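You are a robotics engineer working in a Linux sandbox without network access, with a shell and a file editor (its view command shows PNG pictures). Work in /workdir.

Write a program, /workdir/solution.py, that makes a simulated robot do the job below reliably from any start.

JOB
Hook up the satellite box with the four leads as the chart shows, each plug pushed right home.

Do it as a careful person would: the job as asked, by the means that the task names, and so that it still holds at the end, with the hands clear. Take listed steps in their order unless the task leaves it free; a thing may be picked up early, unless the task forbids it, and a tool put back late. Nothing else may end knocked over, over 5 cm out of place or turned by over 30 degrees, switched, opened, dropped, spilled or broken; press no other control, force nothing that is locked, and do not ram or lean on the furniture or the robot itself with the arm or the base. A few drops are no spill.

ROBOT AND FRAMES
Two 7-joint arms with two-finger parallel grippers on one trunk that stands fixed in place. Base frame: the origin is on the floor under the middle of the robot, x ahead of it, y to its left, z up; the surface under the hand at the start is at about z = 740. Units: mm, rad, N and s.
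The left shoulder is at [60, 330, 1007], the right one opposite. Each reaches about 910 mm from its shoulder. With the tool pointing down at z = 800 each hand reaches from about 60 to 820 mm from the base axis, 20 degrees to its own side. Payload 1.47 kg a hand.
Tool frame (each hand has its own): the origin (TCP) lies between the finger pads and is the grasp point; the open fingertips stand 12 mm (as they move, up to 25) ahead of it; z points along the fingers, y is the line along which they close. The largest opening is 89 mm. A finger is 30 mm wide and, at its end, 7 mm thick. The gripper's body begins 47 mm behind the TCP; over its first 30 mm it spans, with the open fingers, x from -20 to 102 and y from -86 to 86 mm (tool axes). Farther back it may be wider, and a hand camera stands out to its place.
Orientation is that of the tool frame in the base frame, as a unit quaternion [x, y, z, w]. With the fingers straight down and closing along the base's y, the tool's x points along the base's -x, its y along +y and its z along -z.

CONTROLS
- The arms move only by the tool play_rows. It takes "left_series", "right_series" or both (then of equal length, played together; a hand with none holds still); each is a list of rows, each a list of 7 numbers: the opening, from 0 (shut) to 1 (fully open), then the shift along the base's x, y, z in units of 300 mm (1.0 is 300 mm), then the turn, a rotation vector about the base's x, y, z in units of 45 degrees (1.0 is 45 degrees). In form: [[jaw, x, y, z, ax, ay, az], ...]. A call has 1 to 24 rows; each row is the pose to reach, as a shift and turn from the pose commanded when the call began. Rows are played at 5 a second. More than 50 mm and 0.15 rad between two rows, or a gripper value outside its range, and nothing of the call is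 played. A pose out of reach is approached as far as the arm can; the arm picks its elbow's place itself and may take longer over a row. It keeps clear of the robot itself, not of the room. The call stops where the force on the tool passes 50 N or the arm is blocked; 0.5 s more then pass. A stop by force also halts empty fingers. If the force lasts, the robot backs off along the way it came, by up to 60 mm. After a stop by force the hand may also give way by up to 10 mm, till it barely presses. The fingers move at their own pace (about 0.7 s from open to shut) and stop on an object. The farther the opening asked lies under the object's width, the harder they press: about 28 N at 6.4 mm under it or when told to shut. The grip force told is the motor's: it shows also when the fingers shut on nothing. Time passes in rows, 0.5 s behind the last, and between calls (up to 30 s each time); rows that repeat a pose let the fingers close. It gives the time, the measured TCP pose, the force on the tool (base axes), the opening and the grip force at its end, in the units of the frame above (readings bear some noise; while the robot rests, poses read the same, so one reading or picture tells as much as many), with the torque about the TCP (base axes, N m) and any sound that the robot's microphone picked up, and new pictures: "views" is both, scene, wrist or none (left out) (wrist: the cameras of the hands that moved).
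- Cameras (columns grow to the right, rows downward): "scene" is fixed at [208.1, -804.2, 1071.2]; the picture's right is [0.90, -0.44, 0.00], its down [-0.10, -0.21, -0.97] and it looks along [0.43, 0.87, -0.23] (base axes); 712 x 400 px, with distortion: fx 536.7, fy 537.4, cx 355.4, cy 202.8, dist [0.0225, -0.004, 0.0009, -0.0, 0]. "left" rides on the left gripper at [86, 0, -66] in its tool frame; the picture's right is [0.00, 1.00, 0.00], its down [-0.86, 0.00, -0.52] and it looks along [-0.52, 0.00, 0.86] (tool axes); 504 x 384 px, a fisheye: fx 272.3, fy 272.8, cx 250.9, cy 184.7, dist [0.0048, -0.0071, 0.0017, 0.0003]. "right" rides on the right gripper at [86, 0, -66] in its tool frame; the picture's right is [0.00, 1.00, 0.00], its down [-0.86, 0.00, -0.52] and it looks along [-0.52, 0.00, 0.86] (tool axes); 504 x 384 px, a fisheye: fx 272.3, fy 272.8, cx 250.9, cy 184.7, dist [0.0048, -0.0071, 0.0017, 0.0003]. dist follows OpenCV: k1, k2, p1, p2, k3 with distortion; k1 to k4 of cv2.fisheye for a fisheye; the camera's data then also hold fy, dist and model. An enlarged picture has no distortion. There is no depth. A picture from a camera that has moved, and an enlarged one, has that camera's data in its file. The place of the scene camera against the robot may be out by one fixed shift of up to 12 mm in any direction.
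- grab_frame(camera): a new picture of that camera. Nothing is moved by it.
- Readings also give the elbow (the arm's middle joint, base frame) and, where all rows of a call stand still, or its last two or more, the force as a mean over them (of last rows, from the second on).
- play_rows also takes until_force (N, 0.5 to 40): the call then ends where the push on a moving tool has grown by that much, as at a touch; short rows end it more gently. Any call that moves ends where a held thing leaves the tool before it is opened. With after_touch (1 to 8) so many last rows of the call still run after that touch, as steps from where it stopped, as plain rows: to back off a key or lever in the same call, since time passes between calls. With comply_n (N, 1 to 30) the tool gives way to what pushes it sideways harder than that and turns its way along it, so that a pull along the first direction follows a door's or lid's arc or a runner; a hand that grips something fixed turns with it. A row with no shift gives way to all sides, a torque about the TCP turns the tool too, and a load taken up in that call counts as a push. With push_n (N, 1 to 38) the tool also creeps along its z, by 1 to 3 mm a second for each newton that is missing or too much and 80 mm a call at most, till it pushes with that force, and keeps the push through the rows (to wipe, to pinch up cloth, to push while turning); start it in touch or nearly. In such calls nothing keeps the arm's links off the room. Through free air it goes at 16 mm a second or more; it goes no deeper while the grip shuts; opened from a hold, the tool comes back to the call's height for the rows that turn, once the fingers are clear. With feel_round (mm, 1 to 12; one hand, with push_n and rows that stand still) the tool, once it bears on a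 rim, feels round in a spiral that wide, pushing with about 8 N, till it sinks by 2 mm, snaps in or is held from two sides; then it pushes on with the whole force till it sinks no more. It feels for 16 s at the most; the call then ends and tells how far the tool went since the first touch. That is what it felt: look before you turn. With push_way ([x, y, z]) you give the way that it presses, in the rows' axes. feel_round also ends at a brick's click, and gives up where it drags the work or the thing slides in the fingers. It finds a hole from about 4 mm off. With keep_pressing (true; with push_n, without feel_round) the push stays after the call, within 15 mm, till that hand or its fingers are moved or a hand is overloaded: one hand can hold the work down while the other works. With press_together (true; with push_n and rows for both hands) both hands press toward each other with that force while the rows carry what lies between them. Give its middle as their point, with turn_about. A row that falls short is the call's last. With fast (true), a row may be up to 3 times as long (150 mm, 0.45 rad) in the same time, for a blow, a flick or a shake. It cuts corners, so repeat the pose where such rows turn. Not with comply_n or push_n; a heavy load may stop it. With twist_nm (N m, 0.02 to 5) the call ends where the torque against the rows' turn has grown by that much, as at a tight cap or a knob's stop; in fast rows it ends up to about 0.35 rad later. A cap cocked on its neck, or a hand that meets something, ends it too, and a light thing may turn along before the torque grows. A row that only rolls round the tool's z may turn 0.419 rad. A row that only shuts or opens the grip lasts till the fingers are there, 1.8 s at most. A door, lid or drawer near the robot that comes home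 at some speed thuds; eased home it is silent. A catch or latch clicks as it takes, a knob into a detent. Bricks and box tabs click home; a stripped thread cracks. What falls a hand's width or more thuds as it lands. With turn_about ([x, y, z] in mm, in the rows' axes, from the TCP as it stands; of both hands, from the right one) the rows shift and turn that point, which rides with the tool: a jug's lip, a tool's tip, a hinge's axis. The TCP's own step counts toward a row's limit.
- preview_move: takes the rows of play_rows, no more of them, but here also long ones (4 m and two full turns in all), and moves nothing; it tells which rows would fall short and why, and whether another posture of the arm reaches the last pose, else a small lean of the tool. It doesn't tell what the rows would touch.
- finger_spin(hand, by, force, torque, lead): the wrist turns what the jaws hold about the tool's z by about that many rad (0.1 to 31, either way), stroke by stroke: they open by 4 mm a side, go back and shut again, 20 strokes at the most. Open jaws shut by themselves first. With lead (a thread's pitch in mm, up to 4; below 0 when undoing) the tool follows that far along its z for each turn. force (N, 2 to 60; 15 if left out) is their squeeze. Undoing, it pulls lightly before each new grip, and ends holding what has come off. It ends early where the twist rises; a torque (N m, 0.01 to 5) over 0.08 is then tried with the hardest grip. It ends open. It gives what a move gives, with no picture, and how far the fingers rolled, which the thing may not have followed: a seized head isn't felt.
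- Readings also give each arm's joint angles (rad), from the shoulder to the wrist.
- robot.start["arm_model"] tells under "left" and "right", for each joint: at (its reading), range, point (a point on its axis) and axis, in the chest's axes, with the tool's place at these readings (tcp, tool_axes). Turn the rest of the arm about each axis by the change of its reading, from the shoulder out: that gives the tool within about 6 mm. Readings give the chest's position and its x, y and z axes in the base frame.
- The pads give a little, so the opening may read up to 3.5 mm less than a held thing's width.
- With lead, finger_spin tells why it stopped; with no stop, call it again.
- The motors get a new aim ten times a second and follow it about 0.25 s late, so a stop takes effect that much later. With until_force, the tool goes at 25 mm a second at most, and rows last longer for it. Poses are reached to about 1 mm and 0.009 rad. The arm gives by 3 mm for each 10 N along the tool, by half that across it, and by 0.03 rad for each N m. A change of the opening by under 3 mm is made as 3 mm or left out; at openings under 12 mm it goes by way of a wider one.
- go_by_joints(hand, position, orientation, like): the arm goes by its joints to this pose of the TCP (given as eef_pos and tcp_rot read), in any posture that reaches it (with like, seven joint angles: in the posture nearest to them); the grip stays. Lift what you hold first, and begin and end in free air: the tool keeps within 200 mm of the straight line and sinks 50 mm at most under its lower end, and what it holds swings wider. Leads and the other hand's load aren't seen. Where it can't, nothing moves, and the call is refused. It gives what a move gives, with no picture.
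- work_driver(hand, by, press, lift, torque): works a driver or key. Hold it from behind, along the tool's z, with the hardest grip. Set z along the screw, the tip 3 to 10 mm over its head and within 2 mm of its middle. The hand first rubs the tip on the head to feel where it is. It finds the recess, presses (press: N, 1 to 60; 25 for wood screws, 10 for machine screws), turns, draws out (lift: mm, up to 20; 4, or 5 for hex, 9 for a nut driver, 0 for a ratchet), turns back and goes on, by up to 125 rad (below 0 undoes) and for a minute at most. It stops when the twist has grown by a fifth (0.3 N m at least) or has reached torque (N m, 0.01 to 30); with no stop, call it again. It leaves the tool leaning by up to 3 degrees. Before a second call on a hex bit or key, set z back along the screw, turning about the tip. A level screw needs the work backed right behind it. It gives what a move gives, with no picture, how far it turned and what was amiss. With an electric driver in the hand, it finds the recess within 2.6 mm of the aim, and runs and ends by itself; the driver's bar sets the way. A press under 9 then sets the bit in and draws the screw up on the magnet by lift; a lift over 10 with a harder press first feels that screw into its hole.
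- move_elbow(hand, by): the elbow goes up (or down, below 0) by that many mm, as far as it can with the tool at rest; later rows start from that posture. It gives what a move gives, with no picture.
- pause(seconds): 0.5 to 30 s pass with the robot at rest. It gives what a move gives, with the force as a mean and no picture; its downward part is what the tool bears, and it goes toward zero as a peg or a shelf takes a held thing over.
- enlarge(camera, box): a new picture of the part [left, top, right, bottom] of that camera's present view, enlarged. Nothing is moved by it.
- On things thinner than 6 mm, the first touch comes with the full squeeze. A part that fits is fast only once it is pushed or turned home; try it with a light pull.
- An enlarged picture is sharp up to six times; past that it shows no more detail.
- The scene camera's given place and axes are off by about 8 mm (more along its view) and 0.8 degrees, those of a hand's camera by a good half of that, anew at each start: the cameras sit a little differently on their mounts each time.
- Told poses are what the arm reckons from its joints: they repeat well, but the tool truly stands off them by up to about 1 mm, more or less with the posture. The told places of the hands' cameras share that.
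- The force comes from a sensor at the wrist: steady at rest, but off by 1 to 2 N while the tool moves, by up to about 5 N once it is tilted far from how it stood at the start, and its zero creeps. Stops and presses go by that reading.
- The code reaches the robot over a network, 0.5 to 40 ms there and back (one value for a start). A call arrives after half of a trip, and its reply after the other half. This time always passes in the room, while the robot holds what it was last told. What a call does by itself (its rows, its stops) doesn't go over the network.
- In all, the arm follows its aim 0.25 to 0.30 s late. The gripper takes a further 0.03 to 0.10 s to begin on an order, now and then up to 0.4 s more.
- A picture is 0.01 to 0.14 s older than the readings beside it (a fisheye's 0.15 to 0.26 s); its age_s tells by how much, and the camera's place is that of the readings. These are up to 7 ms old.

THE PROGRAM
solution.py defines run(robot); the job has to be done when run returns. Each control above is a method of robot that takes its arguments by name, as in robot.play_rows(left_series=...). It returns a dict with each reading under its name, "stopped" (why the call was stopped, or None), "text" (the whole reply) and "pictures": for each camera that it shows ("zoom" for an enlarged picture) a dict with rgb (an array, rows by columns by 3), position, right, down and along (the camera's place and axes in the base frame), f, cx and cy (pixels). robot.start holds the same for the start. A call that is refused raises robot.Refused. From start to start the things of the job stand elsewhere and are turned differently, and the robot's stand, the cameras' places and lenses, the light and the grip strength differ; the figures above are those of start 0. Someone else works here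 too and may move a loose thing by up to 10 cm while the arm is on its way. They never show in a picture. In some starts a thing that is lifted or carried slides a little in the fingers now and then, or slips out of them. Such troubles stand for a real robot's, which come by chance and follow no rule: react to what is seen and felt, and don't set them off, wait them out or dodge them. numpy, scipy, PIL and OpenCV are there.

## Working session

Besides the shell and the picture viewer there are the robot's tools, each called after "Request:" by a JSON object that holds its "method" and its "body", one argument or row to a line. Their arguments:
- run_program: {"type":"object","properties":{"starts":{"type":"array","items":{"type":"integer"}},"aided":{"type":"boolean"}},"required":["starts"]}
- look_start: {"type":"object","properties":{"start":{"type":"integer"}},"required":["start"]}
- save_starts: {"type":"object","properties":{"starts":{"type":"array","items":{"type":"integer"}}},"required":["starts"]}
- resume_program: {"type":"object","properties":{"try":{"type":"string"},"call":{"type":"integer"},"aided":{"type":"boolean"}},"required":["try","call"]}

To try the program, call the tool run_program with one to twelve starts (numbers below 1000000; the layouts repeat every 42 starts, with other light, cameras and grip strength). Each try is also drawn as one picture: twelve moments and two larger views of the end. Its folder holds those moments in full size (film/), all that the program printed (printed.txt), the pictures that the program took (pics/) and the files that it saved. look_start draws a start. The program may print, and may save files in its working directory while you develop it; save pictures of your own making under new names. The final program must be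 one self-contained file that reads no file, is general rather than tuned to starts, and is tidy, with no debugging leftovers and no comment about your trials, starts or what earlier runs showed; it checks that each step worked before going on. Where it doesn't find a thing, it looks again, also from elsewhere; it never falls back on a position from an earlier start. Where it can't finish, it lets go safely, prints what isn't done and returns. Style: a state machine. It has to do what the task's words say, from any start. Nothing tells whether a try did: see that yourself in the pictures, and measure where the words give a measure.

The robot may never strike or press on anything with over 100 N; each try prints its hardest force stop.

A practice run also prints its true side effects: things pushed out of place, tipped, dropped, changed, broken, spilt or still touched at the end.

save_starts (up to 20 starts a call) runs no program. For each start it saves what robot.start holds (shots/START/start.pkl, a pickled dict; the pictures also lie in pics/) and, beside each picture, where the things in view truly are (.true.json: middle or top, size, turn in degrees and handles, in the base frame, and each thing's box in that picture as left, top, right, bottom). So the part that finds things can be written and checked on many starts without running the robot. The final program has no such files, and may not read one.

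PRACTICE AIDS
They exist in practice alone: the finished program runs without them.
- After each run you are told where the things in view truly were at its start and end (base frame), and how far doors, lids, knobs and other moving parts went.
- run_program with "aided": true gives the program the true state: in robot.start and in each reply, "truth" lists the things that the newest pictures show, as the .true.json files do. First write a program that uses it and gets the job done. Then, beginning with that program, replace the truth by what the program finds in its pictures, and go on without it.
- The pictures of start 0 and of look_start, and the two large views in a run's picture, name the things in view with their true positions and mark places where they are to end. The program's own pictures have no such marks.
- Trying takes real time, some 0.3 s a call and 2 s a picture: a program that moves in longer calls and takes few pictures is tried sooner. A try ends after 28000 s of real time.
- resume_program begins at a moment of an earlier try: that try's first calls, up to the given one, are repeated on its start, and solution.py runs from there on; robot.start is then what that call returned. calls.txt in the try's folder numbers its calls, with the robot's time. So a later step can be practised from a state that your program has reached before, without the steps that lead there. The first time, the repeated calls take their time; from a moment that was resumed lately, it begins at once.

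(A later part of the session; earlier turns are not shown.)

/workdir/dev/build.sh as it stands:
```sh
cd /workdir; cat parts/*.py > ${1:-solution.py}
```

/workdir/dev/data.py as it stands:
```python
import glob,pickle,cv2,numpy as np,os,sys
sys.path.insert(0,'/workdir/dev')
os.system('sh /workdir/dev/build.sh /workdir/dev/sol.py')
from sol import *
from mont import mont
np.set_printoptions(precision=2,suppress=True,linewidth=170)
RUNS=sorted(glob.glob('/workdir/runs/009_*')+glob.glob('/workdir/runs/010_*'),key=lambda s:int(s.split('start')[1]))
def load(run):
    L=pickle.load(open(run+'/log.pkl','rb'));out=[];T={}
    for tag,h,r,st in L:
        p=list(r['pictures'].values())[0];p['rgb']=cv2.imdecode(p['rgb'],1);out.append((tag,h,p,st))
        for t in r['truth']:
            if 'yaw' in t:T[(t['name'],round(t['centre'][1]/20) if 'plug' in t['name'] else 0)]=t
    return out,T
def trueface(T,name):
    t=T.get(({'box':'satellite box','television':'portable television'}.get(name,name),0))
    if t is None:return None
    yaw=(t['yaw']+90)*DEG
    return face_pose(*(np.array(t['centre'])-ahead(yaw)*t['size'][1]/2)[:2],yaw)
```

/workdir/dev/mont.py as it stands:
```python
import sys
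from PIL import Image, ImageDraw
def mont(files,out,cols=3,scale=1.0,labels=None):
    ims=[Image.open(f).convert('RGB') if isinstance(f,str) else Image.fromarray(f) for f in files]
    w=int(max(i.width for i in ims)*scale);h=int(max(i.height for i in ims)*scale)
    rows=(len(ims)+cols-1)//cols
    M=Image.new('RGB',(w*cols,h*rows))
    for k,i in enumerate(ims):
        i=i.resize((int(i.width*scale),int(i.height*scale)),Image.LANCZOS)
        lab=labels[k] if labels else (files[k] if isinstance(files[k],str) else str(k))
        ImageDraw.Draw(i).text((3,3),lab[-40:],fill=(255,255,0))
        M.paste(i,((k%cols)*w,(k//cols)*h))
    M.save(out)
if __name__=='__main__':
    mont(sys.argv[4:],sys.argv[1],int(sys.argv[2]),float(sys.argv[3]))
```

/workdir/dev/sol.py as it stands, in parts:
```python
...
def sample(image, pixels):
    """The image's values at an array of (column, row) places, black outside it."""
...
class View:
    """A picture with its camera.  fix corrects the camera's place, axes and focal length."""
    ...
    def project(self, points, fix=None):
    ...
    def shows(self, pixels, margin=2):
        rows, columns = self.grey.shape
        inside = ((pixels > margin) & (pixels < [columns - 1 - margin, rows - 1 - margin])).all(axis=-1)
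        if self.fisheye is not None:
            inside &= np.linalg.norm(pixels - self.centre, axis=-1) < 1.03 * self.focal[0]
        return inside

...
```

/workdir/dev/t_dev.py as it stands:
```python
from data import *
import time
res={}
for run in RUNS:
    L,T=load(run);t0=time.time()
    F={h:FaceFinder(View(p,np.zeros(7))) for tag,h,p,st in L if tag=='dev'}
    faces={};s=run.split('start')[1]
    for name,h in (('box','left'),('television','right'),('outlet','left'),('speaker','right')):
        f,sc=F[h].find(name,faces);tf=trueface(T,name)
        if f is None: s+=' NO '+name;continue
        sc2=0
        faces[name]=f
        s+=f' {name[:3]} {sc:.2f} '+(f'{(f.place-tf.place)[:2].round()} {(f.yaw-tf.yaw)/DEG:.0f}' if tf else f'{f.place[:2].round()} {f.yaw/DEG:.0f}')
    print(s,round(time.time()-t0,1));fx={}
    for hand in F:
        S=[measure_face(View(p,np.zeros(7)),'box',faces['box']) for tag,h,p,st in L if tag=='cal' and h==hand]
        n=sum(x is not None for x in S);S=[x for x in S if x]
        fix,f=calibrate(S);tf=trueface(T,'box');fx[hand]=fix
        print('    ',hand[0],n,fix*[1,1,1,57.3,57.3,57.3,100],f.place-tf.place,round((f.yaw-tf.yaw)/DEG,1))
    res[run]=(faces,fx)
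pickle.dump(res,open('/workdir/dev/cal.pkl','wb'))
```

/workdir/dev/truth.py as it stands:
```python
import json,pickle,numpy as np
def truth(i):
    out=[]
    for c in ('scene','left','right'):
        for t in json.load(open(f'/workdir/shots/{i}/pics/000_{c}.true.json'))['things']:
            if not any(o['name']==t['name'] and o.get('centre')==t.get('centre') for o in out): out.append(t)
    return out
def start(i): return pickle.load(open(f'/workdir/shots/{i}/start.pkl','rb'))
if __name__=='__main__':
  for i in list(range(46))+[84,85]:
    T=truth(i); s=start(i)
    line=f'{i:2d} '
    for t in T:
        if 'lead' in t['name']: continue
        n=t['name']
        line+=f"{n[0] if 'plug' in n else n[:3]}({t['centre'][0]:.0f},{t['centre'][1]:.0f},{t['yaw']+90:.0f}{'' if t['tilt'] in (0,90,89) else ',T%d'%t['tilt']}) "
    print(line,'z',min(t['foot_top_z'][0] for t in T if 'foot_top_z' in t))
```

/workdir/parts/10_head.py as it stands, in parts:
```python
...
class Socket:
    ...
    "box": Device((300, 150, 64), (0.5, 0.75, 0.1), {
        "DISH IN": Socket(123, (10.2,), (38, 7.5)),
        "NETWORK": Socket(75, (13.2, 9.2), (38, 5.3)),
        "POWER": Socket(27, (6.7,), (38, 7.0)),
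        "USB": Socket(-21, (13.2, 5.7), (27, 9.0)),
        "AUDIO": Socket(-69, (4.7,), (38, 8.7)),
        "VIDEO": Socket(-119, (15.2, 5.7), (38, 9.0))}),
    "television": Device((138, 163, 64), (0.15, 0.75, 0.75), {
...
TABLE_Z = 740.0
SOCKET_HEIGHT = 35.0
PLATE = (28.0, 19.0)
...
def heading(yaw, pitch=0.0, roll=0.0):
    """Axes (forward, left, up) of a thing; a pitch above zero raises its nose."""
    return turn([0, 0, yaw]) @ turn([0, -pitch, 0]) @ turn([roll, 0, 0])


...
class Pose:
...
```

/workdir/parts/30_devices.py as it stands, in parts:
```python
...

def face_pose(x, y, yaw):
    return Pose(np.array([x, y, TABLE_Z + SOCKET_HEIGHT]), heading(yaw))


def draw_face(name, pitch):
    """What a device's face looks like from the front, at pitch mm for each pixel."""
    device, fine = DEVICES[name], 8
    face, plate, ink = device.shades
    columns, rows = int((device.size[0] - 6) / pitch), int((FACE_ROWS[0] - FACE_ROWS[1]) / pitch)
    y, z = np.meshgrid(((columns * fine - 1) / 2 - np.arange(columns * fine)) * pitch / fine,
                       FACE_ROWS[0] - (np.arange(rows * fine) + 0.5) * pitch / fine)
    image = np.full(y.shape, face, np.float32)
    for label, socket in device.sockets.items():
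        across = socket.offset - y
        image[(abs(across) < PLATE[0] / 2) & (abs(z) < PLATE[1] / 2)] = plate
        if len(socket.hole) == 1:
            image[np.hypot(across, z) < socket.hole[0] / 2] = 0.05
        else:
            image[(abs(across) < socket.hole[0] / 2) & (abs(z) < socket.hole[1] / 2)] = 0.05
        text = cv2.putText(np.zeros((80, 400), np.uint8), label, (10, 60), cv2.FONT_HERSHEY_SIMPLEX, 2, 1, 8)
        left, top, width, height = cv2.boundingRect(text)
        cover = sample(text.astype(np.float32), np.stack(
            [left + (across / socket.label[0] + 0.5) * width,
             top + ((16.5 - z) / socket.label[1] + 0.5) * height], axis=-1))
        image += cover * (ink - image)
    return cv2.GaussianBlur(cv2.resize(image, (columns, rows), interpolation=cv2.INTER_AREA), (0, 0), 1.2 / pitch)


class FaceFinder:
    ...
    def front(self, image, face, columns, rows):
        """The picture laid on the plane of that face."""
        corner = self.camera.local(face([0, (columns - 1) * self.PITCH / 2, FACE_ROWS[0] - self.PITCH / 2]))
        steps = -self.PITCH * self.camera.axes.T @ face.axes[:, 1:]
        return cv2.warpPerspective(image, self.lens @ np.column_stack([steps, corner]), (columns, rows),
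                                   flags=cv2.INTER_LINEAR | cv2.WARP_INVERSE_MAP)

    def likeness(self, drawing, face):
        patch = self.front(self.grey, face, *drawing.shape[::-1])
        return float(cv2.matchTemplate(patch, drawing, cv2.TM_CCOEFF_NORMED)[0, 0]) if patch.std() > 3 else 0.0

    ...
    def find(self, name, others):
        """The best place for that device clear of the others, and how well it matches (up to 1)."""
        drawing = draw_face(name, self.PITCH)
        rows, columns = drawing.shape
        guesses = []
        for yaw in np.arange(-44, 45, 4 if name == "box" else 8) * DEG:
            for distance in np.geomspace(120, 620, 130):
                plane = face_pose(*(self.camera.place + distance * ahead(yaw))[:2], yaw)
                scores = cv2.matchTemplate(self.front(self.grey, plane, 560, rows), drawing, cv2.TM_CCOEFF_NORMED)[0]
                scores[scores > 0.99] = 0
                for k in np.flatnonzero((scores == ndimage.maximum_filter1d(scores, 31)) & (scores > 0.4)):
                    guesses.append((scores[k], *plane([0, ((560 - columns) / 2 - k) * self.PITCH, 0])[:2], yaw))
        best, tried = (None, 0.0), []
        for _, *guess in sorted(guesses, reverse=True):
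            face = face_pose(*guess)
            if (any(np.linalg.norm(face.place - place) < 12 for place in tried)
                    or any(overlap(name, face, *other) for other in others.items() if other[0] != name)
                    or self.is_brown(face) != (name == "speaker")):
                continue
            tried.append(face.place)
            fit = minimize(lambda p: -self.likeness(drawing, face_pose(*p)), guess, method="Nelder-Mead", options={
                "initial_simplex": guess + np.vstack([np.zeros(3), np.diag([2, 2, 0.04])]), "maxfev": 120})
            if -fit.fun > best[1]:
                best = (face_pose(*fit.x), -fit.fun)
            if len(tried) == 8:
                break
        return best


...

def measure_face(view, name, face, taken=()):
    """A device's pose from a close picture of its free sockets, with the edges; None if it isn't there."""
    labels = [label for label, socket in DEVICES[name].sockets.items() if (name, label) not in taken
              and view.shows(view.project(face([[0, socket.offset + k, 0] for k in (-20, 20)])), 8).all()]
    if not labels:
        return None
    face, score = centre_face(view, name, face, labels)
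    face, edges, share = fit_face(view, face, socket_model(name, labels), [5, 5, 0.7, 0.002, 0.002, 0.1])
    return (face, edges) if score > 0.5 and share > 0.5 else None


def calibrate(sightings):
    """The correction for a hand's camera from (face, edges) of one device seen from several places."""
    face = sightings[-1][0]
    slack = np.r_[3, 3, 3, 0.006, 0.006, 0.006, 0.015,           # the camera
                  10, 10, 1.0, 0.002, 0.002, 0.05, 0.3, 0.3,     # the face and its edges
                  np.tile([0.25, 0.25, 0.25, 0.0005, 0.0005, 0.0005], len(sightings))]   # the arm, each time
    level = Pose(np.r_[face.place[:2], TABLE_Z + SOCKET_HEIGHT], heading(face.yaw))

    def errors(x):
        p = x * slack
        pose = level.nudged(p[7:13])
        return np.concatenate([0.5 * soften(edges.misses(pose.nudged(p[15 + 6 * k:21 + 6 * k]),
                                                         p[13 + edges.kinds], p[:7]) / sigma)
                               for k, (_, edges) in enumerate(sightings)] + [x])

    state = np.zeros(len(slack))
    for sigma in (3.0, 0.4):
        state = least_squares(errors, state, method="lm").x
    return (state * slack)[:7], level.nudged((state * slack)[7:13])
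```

View /workdir/v/a.png

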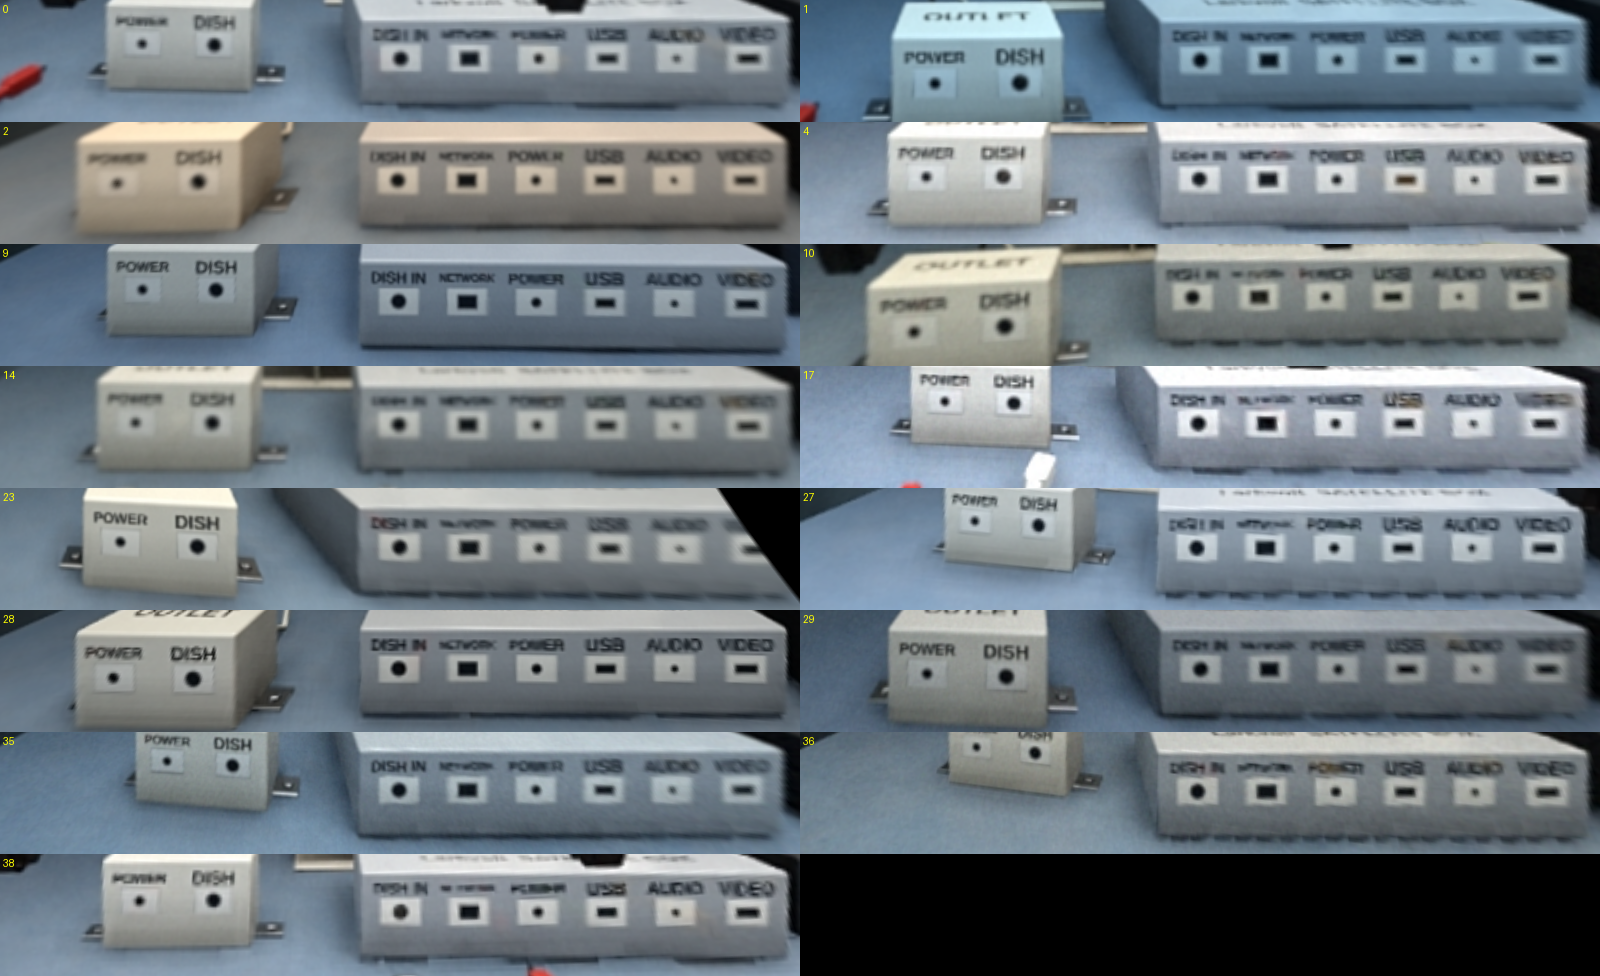

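```bash
cd /workdir; cat > dev/ed.py <<'E'
def rep(p,*pairs):
    p='/workdir/'+p;s=open(p).read()
    for a,b in zip(pairs[::2],pairs[1::2]):
        assert s.count(a)==1,(s.count(a),a)
        s=s.replace(a,b)
    open(p,'w').write(s)
def between(p,a,b,new):
    p='/workdir/'+p;s=open(p).read();assert s.count(a)==1,(s.count(a),a);i=s.index(a);j=s.index(b,i) if b else len(s)
    open(p,'w').write(s[:i]+new+s[j:])
E
cd dev; python3 - <<'E'
from ed import *
rep('parts/10_head.py','Socket(123,','Socket(122,','Socket(75,','Socket(74,','Socket(27, (6.7,), (38, 7.0)),\n        "USB": Socket(-21','Socket(26, (6.7,), (38, 7.0)),\n        "USB": Socket(-22','Socket(-69','Socket(-70','Socket(-119','Socket(-120','SOCKET_HEIGHT = 35.0','SOCKET_HEIGHT = 36.0')
p='parts/30_devices.py'
rep(p,'''def face_pose(x, y, yaw):
    return Pose(np.array([x, y, TABLE_Z + SOCKET_HEIGHT]), heading(yaw))
''','''def face_pose(x, y, yaw, rise=0.0):
    return Pose(np.array([x, y, TABLE_Z + SOCKET_HEIGHT + rise]), heading(yaw))


def detail(image):
    return image - cv2.blur(image, (17, 17))
''',
'''        return float(cv2.matchTemplate(patch, drawing, cv2.TM_CCOEFF_NORMED)[0, 0]) if patch.std() > 3 else 0.0''',
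'''        return float(cv2.matchTemplate(patch, drawing, cv2.TM_CCOEFF_NORMED)[0, 0]) if patch.std() > 2 else 0.0''',
'patch = self.front(self.grey, face, *drawing.shape[::-1])','patch = detail(self.front(self.grey, face, *drawing.shape[::-1]))',
'drawing = draw_face(name, self.PITCH)','drawing = detail(draw_face(name, self.PITCH))',
'''                scores = cv2.matchTemplate(self.front(self.grey, plane, 560, rows), drawing, cv2.TM_CCOEFF_NORMED)[0]
''','''                strip = detail(self.front(self.grey, plane, 560, rows))
                scores = cv2.matchTemplate(strip, drawing, cv2.TM_CCOEFF_NORMED)[0]
''','(scores > 0.4)','(scores > 0.3)',
'0])[:2], yaw))','0])[:2], yaw, 0))',
'''np.vstack([np.zeros(3), np.diag([2, 2, 0.04])]), "maxfev": 120})''','''np.vstack([np.zeros(4), np.diag([2, 2, 0.04, 2])]), "maxfev": 250})''',
'''lambda p: -self.likeness(drawing, face_pose(*p)), guess, method="Nelder-Mead", options={''','''lambda p: (p[3] / 70) ** 2 - self.likeness(drawing, face_pose(*p)), guess,
                           method="Nelder-Mead", options={''',
'(0, 0), 1.2 / pitch)','(0, 0), 0.8)',
'def measure_face(view, name, face, taken=()):','def measure_face(view, name, face, taken=(), rise=0.7):',
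'[5, 5, 0.7, 0.002, 0.002, 0.1])','[4 + rise, 5, rise, 0.003, 0.003, 0.1])',
'3, 3, 3, 0.006, 0.006, 0.006, 0.015,  ','4, 4, 8, 0.006, 0.006, 0.006, 0.004,  ')
rep('dev/t_dev.py',"""        S=[measure_face(View(p,np.zeros(7)),'box',faces['box']) for tag,h,p,st in L if tag=='cal' and h==hand]
        n=sum(x is not None for x in S);S=[x for x in S if x]
        fix,f=calibrate(S);""","""        fix=np.zeros(7);f=faces['box'];n=[]
        for rise in (6,1):
          S=[measure_face(View(p,fix),'box',f,rise=rise) for tag,h,p,st in L if tag=='cal' and h==hand]
          n.append(sum(x is not None for x in S));S=[x for x in S if x]
          fix,f=calibrate(S)
        """)
E
python3 t_dev.py
```

```text
0 box 0.97 [ 5. -0.] 0 tel 0.98 [-1.  2.] -0 out 0.95 [690. 340.] 0 spe 0.96 [5. 0.] -1 7.2
     r [5, 5] [-1.38 -3.34  3.18 -0.07 -0.26 -0.31  0.19] [-0.16  0.28  0.19] 0.3
     l [5, 5] [-1.14  0.77 -5.44  0.02 -0.11  0.01 -0.18] [-0.72 -0.58  0.24] 0.1
1 box 0.96 [ 6. -2.] 0 tel 0.98 [-9. -2.] 1 out 0.94 [589. 238.] 0 spe 0.98 [  1. -11.] -1 7.1
     l [5, 5] [ 2.26  2.5  -6.17 -0.1  -0.36  0.05  0.03] [-0.13 -0.88 -0.25] 0.1
     r [4, 5] [-1.65  0.   10.46  0.26  0.33  0.4  -0.01] [-1.65 -0.24 -0.45] 0.2
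2 box 0.98 [-3. -3.] 0 tel 0.98 [3. 1.] -0 out 0.94 [536. 440.] 0 spe 0.98 [ 4. -1.] -2 8.0
     r [5, 5] [-1.46 -0.76 -2.77  0.09  0.18 -0.22  0.01] [-0.28 -0.35  0.26] 0.4
     l [5, 5] [ 2.28  0.12  5.44  0.65  0.06  0.01 -0.36] [-0.22  0.2   0.28] 0.2
4 box 0.97 [ 7. -5.] -1 tel 0.97 [-5. -2.] 1 out 0.95 [692. 335.] -1 spe 0.98 [ 8. -9.] -2 7.8
     l [5, 5] [ 2.05 -4.72 -5.7  -0.26  0.2  -0.17 -0.14] [ 0.33 -0.55  0.05] -0.3
     r [5, 5] [ 3.51 -2.71  9.45  0.18 -0.18 -0.05  0.04] [-0.22  0.77  0.02] -0.1
9 box 0.97 [-10.  -5.] -0 tel 0.98 [-5. -1.] -0 out 0.95 [526. 385.] -0 spe 0.98 [-1. -3.] -2 7.6
     r [4, 5] [ 0.1  -1.23  7.46  0.09  0.15 -0.29  0.12] [ 0.09 -0.5   0.51] -0.3
     l [5, 5] [ 2.66  2.71  8.99 -0.15  0.34  0.21 -0.16] [ 0.18 -0.6  -0.25] -0.5
10 box 0.96 [14.  2.] 0 tel 0.98 [-1. -3.] -1 out 0.94 [646. 343.] -1 spe 0.98 [ 3. -5.] 0 7.8
     r [5, 5] [ 0.33  0.15  2.77  0.34  0.17 -0.17  0.06] [ 0.18 -1.78 -0.24] 0.4
     l [5, 5] [ -3.4    1.56 -15.91   0.17  -0.04  -0.05  -0.08] [ 0.41 -0.45 -0.13] 0.3
14 box 0.96 [10.  7.] -1 tel 0.97 [-7. -5.] -1 out 0.93 [697. 348.] -1 spe 0.98 [-8. -6.] 1 7.4
     l [5, 5] [-7.54 -6.1  -8.36  0.02 -0.12 -0.03 -0.06] [-1.08  0.06 -0.11] -0.6
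     r [4, 5] [ 4.09  2.03  6.49  0.05  0.19 -0.27  0.09] [ 0.57 -0.02 -0.27] -0.4
17 box 0.97 [-5.  9.] 1 tel 0.98 [-6. -1.] 1 out 0.95 [676. 300.] 0 spe 0.98 [ 2. -4.] -6 7.2
     l [5, 5] [-3.84  2.24 11.29  0.22 -0.86  0.34 -0.06] [0.16 0.06 0.05] -0.2
     r [5, 5] [ 1.6   3.38  4.84  0.06 -0.37  0.22  0.04] [ 0.29 -0.62 -0.07] -0.2
23 box 0.84 [-5. -1.] -1 tel 0.99 [ 2. -2.] 0 out 0.95 [531. 239.] -0 spe 0.98 [ 5. -5.] -0 7.6
     l [5, 5] [-0.5   2.47  1.41 -0.05  0.1  -0.05 -0.07] [-1.21  0.39 -0.22] -0.6
     r [5, 5] [-1.23 -0.33 -1.63  0.2   0.2   0.14  0.07] [-0.79  0.23  0.25] -0.2
27 box 0.97 [-11.  -1.] 1 tel 0.97 [ 2. -4.] 0 out 0.96 [673. 439.] 1 spe 0.95 [ 8. -4.] 0 8.0
     r [4, 5] [ 3.51 -2.8  -0.68  0.35  0.1  -0.36 -0.05] [-0.38  0.96 -0.91] -0.2
     l [5, 5] [ 3.26  2.38 10.34  0.11 -0.23  0.37 -0.04] [ 0.22  1.29 -1.03] -0.3
28 box 0.96 [-3. -0.] 0 tel 0.98 [ 3. -0.] -0 out 0.94 [533. 439.] -0 spe 0.98 [ 6. -1.] -3 7.8
     r [5, 5] [ 0.03  0.2  -2.34  0.36  0.18 -0.38  0.06] [-0.67  0.28  0.25] 0.2
     l [5, 5] [-2.4   4.55 -2.89 -0.41  0.32  0.18 -0.07] [-0.87 -0.16 -0.2 ] -0.1
29 box 0.96 [  6. -10.] -0 tel 0.98 [ 4. -4.] -0 out 0.94 [541. 281.] -1 spe 0.98 [ 7. -7.] -1 7.8
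     l [5, 5] [ 7.5   2.95 -7.52  0.41  0.03 -0.11  0.01] [-0.16 -1.59 -0.43] 0.1
     r [5, 5] [ 1.94  1.18 -2.99  0.35  0.42  0.05  0.07] [-0.18  0.57  0.62] 0.4
35 box 0.97 [-5. -2.] -1 tel 0.97 [-1.  2.] 1 out 0.95 [529. 340.] -1 spe 0.96 [ 3. -2.] 1 8.0
     r [5, 5] [-2.3  -2.75  6.86  0.1  -0.    0.32 -0.12] [-0.15  0.14  0.05] 0.2
     l [5, 5] [-1.33  0.99  7.1   0.08  0.19 -0.44 -0.09] [-0.12 -0.96 -0.53] 0.1
36 box 0.97 [3. 4.] -0 tel 0.98 [ 3. -1.] 1 out 0.96 [638. 394.] 1 spe 0.98 [ 7. -4.] -3 8.2
     r [5, 5] [ 0.66 -2.51  1.41  0.14  0.15  0.02  0.08] [-0.55  0.68 -0.5 ] -0.4
     l [5, 5] [-1.69 -2.69 -2.47 -0.08 -0.37  0.1  -0.12] [-0.78  0.26 -0.65] -0.4
38 box 0.97 [-3. -1.] -0 tel 0.97 [-5.  1.] -1 out 0.96 [731. 339.] -0 spe 0.97 [-6.  2.] 1 8.2
     r [5, 5] [-3.59  3.69 -0.34 -0.07  0.25 -0.23 -0.03] [-0.91 -0.56 -0.3 ] 0.1
     l [5, 5] [-0.29 -0.86  3.91 -0.36 -0.13 -0.06 -0.02] [-0.53 -0.2  -0.04] -0.3
```

```bash
cd /workdir
cat > dev/t1.py <<'E'
from data import *
from truth import truth,start
im=np.full((900,1100,3),60,np.uint8);col={'red':(255,60,60),'white':(255,255,255),'yellow':(255,255,0),'green':(0,255,0)}
def pt(a,b):return int(400+a*300),int(720-b*300)
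for k in np.arange(-1,2.6,.25):
    cv2.line(im,pt(k,-1),pt(k,3),(90,90,90) if k else (0,0,0));cv2.line(im,pt(-2,k),pt(3,k),(90,90,90) if k else (0,0,0))
res=pickle.load(open('/workdir/dev/cal.pkl','rb'));W=[]
def add(v,P,c,r,search):
    g=np.stack(np.meshgrid(np.arange(-40,41.),np.arange(-40,41.)),-1);G=np.dstack([g,np.full((81,81),5)])+P
    px=v.project(G)
    if not v.shows(px[40,40],15):return
    I=cv2.blur(sample(v.rgb,px),(5,5));t=np.median(I[v.shows(px)],0);L=np.log((I+8)/(t+8));a=L[...,0]-L[...,1];b=L[...,1]-L[...,2]
    s={'red':a,'white':L.mean(2),'yellow':b+L[...,0],'green':b-a}[c].copy();s[np.abs(g).max(2)>search]=-9;i=np.unravel_index(s.argmax(),s.shape)
    cv2.circle(im,pt(a[i],b[i]),3,col[c],r)
    if c=='white' and r<0:W.append(L[i])
for run in RUNS:
    L,T=load(run);faces,fx=res[run]
    for tag,h,p,st in L:
        if tag[0] in('top','obl'):add(View(p,fx[h]),np.array(tag[2]),tag[1],-1 if tag[0]=='top' else 1,0)
for i in range(46):
    s=start(i)
    for h in ('left','right'):
        v=View(s['pictures'][h],np.zeros(7))
        for t in truth(i):
            if 'plug' in t['name']:add(v,np.array(t['centre']),t['name'].split()[0],-1,10)
cv2.imwrite('/workdir/v/a.png',cv2.resize(im[...,::-1],None,fx=.8,fy=.8,interpolation=cv2.INTER_AREA));print(np.percentile(W,[0,5,50,100],axis=0))
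E
python3 dev/t1.py
```

```text
[[ 0.11  0.02 -0.04]
 [ 0.29  0.21  0.11]
 [ 0.54  0.44  0.32]
 [ 0.83  0.67  0.51]]
```

View /workdir/v/a.png

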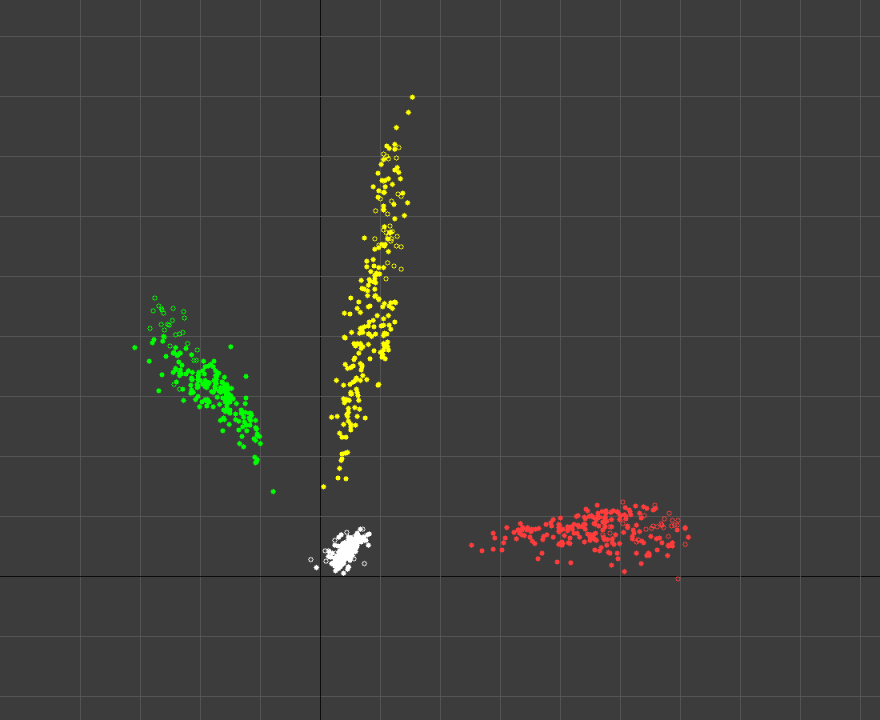

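```bash
cd /workdir && ls -la . parts dev runs | head -120
```

```text
.:
total 44
drwxr-xr-x  9 agent agent 4096 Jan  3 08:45 .
drwxr-xr-x 22 root  root  4096 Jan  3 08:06 ..
drwxr-xr-x  2 agent agent 4096 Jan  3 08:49 dev
drwxr-xr-x  2 agent agent 4096 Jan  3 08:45 parts
drwxr-xr-x  2 agent agent 4096 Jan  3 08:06 pics
drwxr-xr-x 22 agent agent 4096 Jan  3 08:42 runs
drwxr-xr-x 50 agent agent 4096 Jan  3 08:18 shots
-rw-r--r--  1 agent agent 3849 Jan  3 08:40 solution.py
drwxr-xr-x  3 agent agent 4096 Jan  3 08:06 start0
drwxr-xr-x  2 agent agent 4096 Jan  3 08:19 v

dev:
total 92
drwxr-xr-x 2 agent agent  4096 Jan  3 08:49 .
drwxr-xr-x 9 agent agent  4096 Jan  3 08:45 ..
-rw-r--r-- 1 agent agent  3750 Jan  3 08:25 ba0.py
-rw-r--r-- 1 agent agent  2120 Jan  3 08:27 base0.py
-rw-r--r-- 1 agent agent    48 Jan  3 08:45 build.sh
-rw-r--r-- 1 agent agent 13986 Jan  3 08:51 cal.pkl
-rw-r--r-- 1 agent agent   943 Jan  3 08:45 data.py
-rw-r--r-- 1 agent agent   375 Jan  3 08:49 ed.py
-rw-r--r-- 1 agent agent  1796 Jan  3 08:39 kin.py
-rw-r--r-- 1 agent agent   763 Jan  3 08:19 mont.py
-rw-r--r-- 1 agent agent   839 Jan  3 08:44 ortho0.py
-rw-r--r-- 1 agent agent 21566 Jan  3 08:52 sol.py
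-rw-r--r-- 1 agent agent  1544 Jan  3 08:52 t1.py
-rw-r--r-- 1 agent agent  1149 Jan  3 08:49 t_dev.py
-rw-r--r-- 1 agent agent   812 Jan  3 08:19 truth.py

parts:
total 36
drwxr-xr-x 2 agent agent  4096 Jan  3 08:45 .
drwxr-xr-x 9 agent agent  4096 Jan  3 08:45 ..
-rw-r--r-- 1 agent agent  5589 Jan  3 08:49 10_head.py
-rw-r--r-- 1 agent agent  5313 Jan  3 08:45 20_view.py
-rw-r--r-- 1 agent agent 10664 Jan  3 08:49 30_devices.py

runs:
total 88
drwxr-xr-x 22 agent agent 4096 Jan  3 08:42 .
drwxr-xr-x  9 agent agent 4096 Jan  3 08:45 ..
drwxr-xr-x  4 agent agent 4096 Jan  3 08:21 004_start0
drwxr-xr-x  4 agent agent 4096 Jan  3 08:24 005_start0
drwxr-xr-x  4 agent agent 4096 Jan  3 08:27 006_start0
drwxr-xr-x  4 agent agent 4096 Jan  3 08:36 007_start0
drwxr-xr-x  4 agent agent 4096 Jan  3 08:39 008_start0
drwxr-xr-x  4 agent agent 4096 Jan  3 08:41 009_start0
drwxr-xr-x  4 agent agent 4096 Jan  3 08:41 009_start4
drwxr-xr-x  4 agent agent 4096 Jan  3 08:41 009_start9
drwxr-xr-x  4 agent agent 4096 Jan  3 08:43 010_start1
drwxr-xr-x  4 agent agent 4096 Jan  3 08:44 010_start10
drwxr-xr-x  4 agent agent 4096 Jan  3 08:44 010_start14
drwxr-xr-x  4 agent agent 4096 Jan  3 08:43 010_start17
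drwxr-xr-x  4 agent agent 4096 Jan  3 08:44 010_start2
drwxr-xr-x  4 agent agent 4096 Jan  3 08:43 010_start23
drwxr-xr-x  4 agent agent 4096 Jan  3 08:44 010_start27
drwxr-xr-x  4 agent agent 4096 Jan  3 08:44 010_start28
drwxr-xr-x  4 agent agent 4096 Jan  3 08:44 010_start29
drwxr-xr-x  4 agent agent 4096 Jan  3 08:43 010_start35
drwxr-xr-x  4 agent agent 4096 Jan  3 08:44 010_start36
drwxr-xr-x  4 agent agent 4096 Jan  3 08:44 010_start38
```

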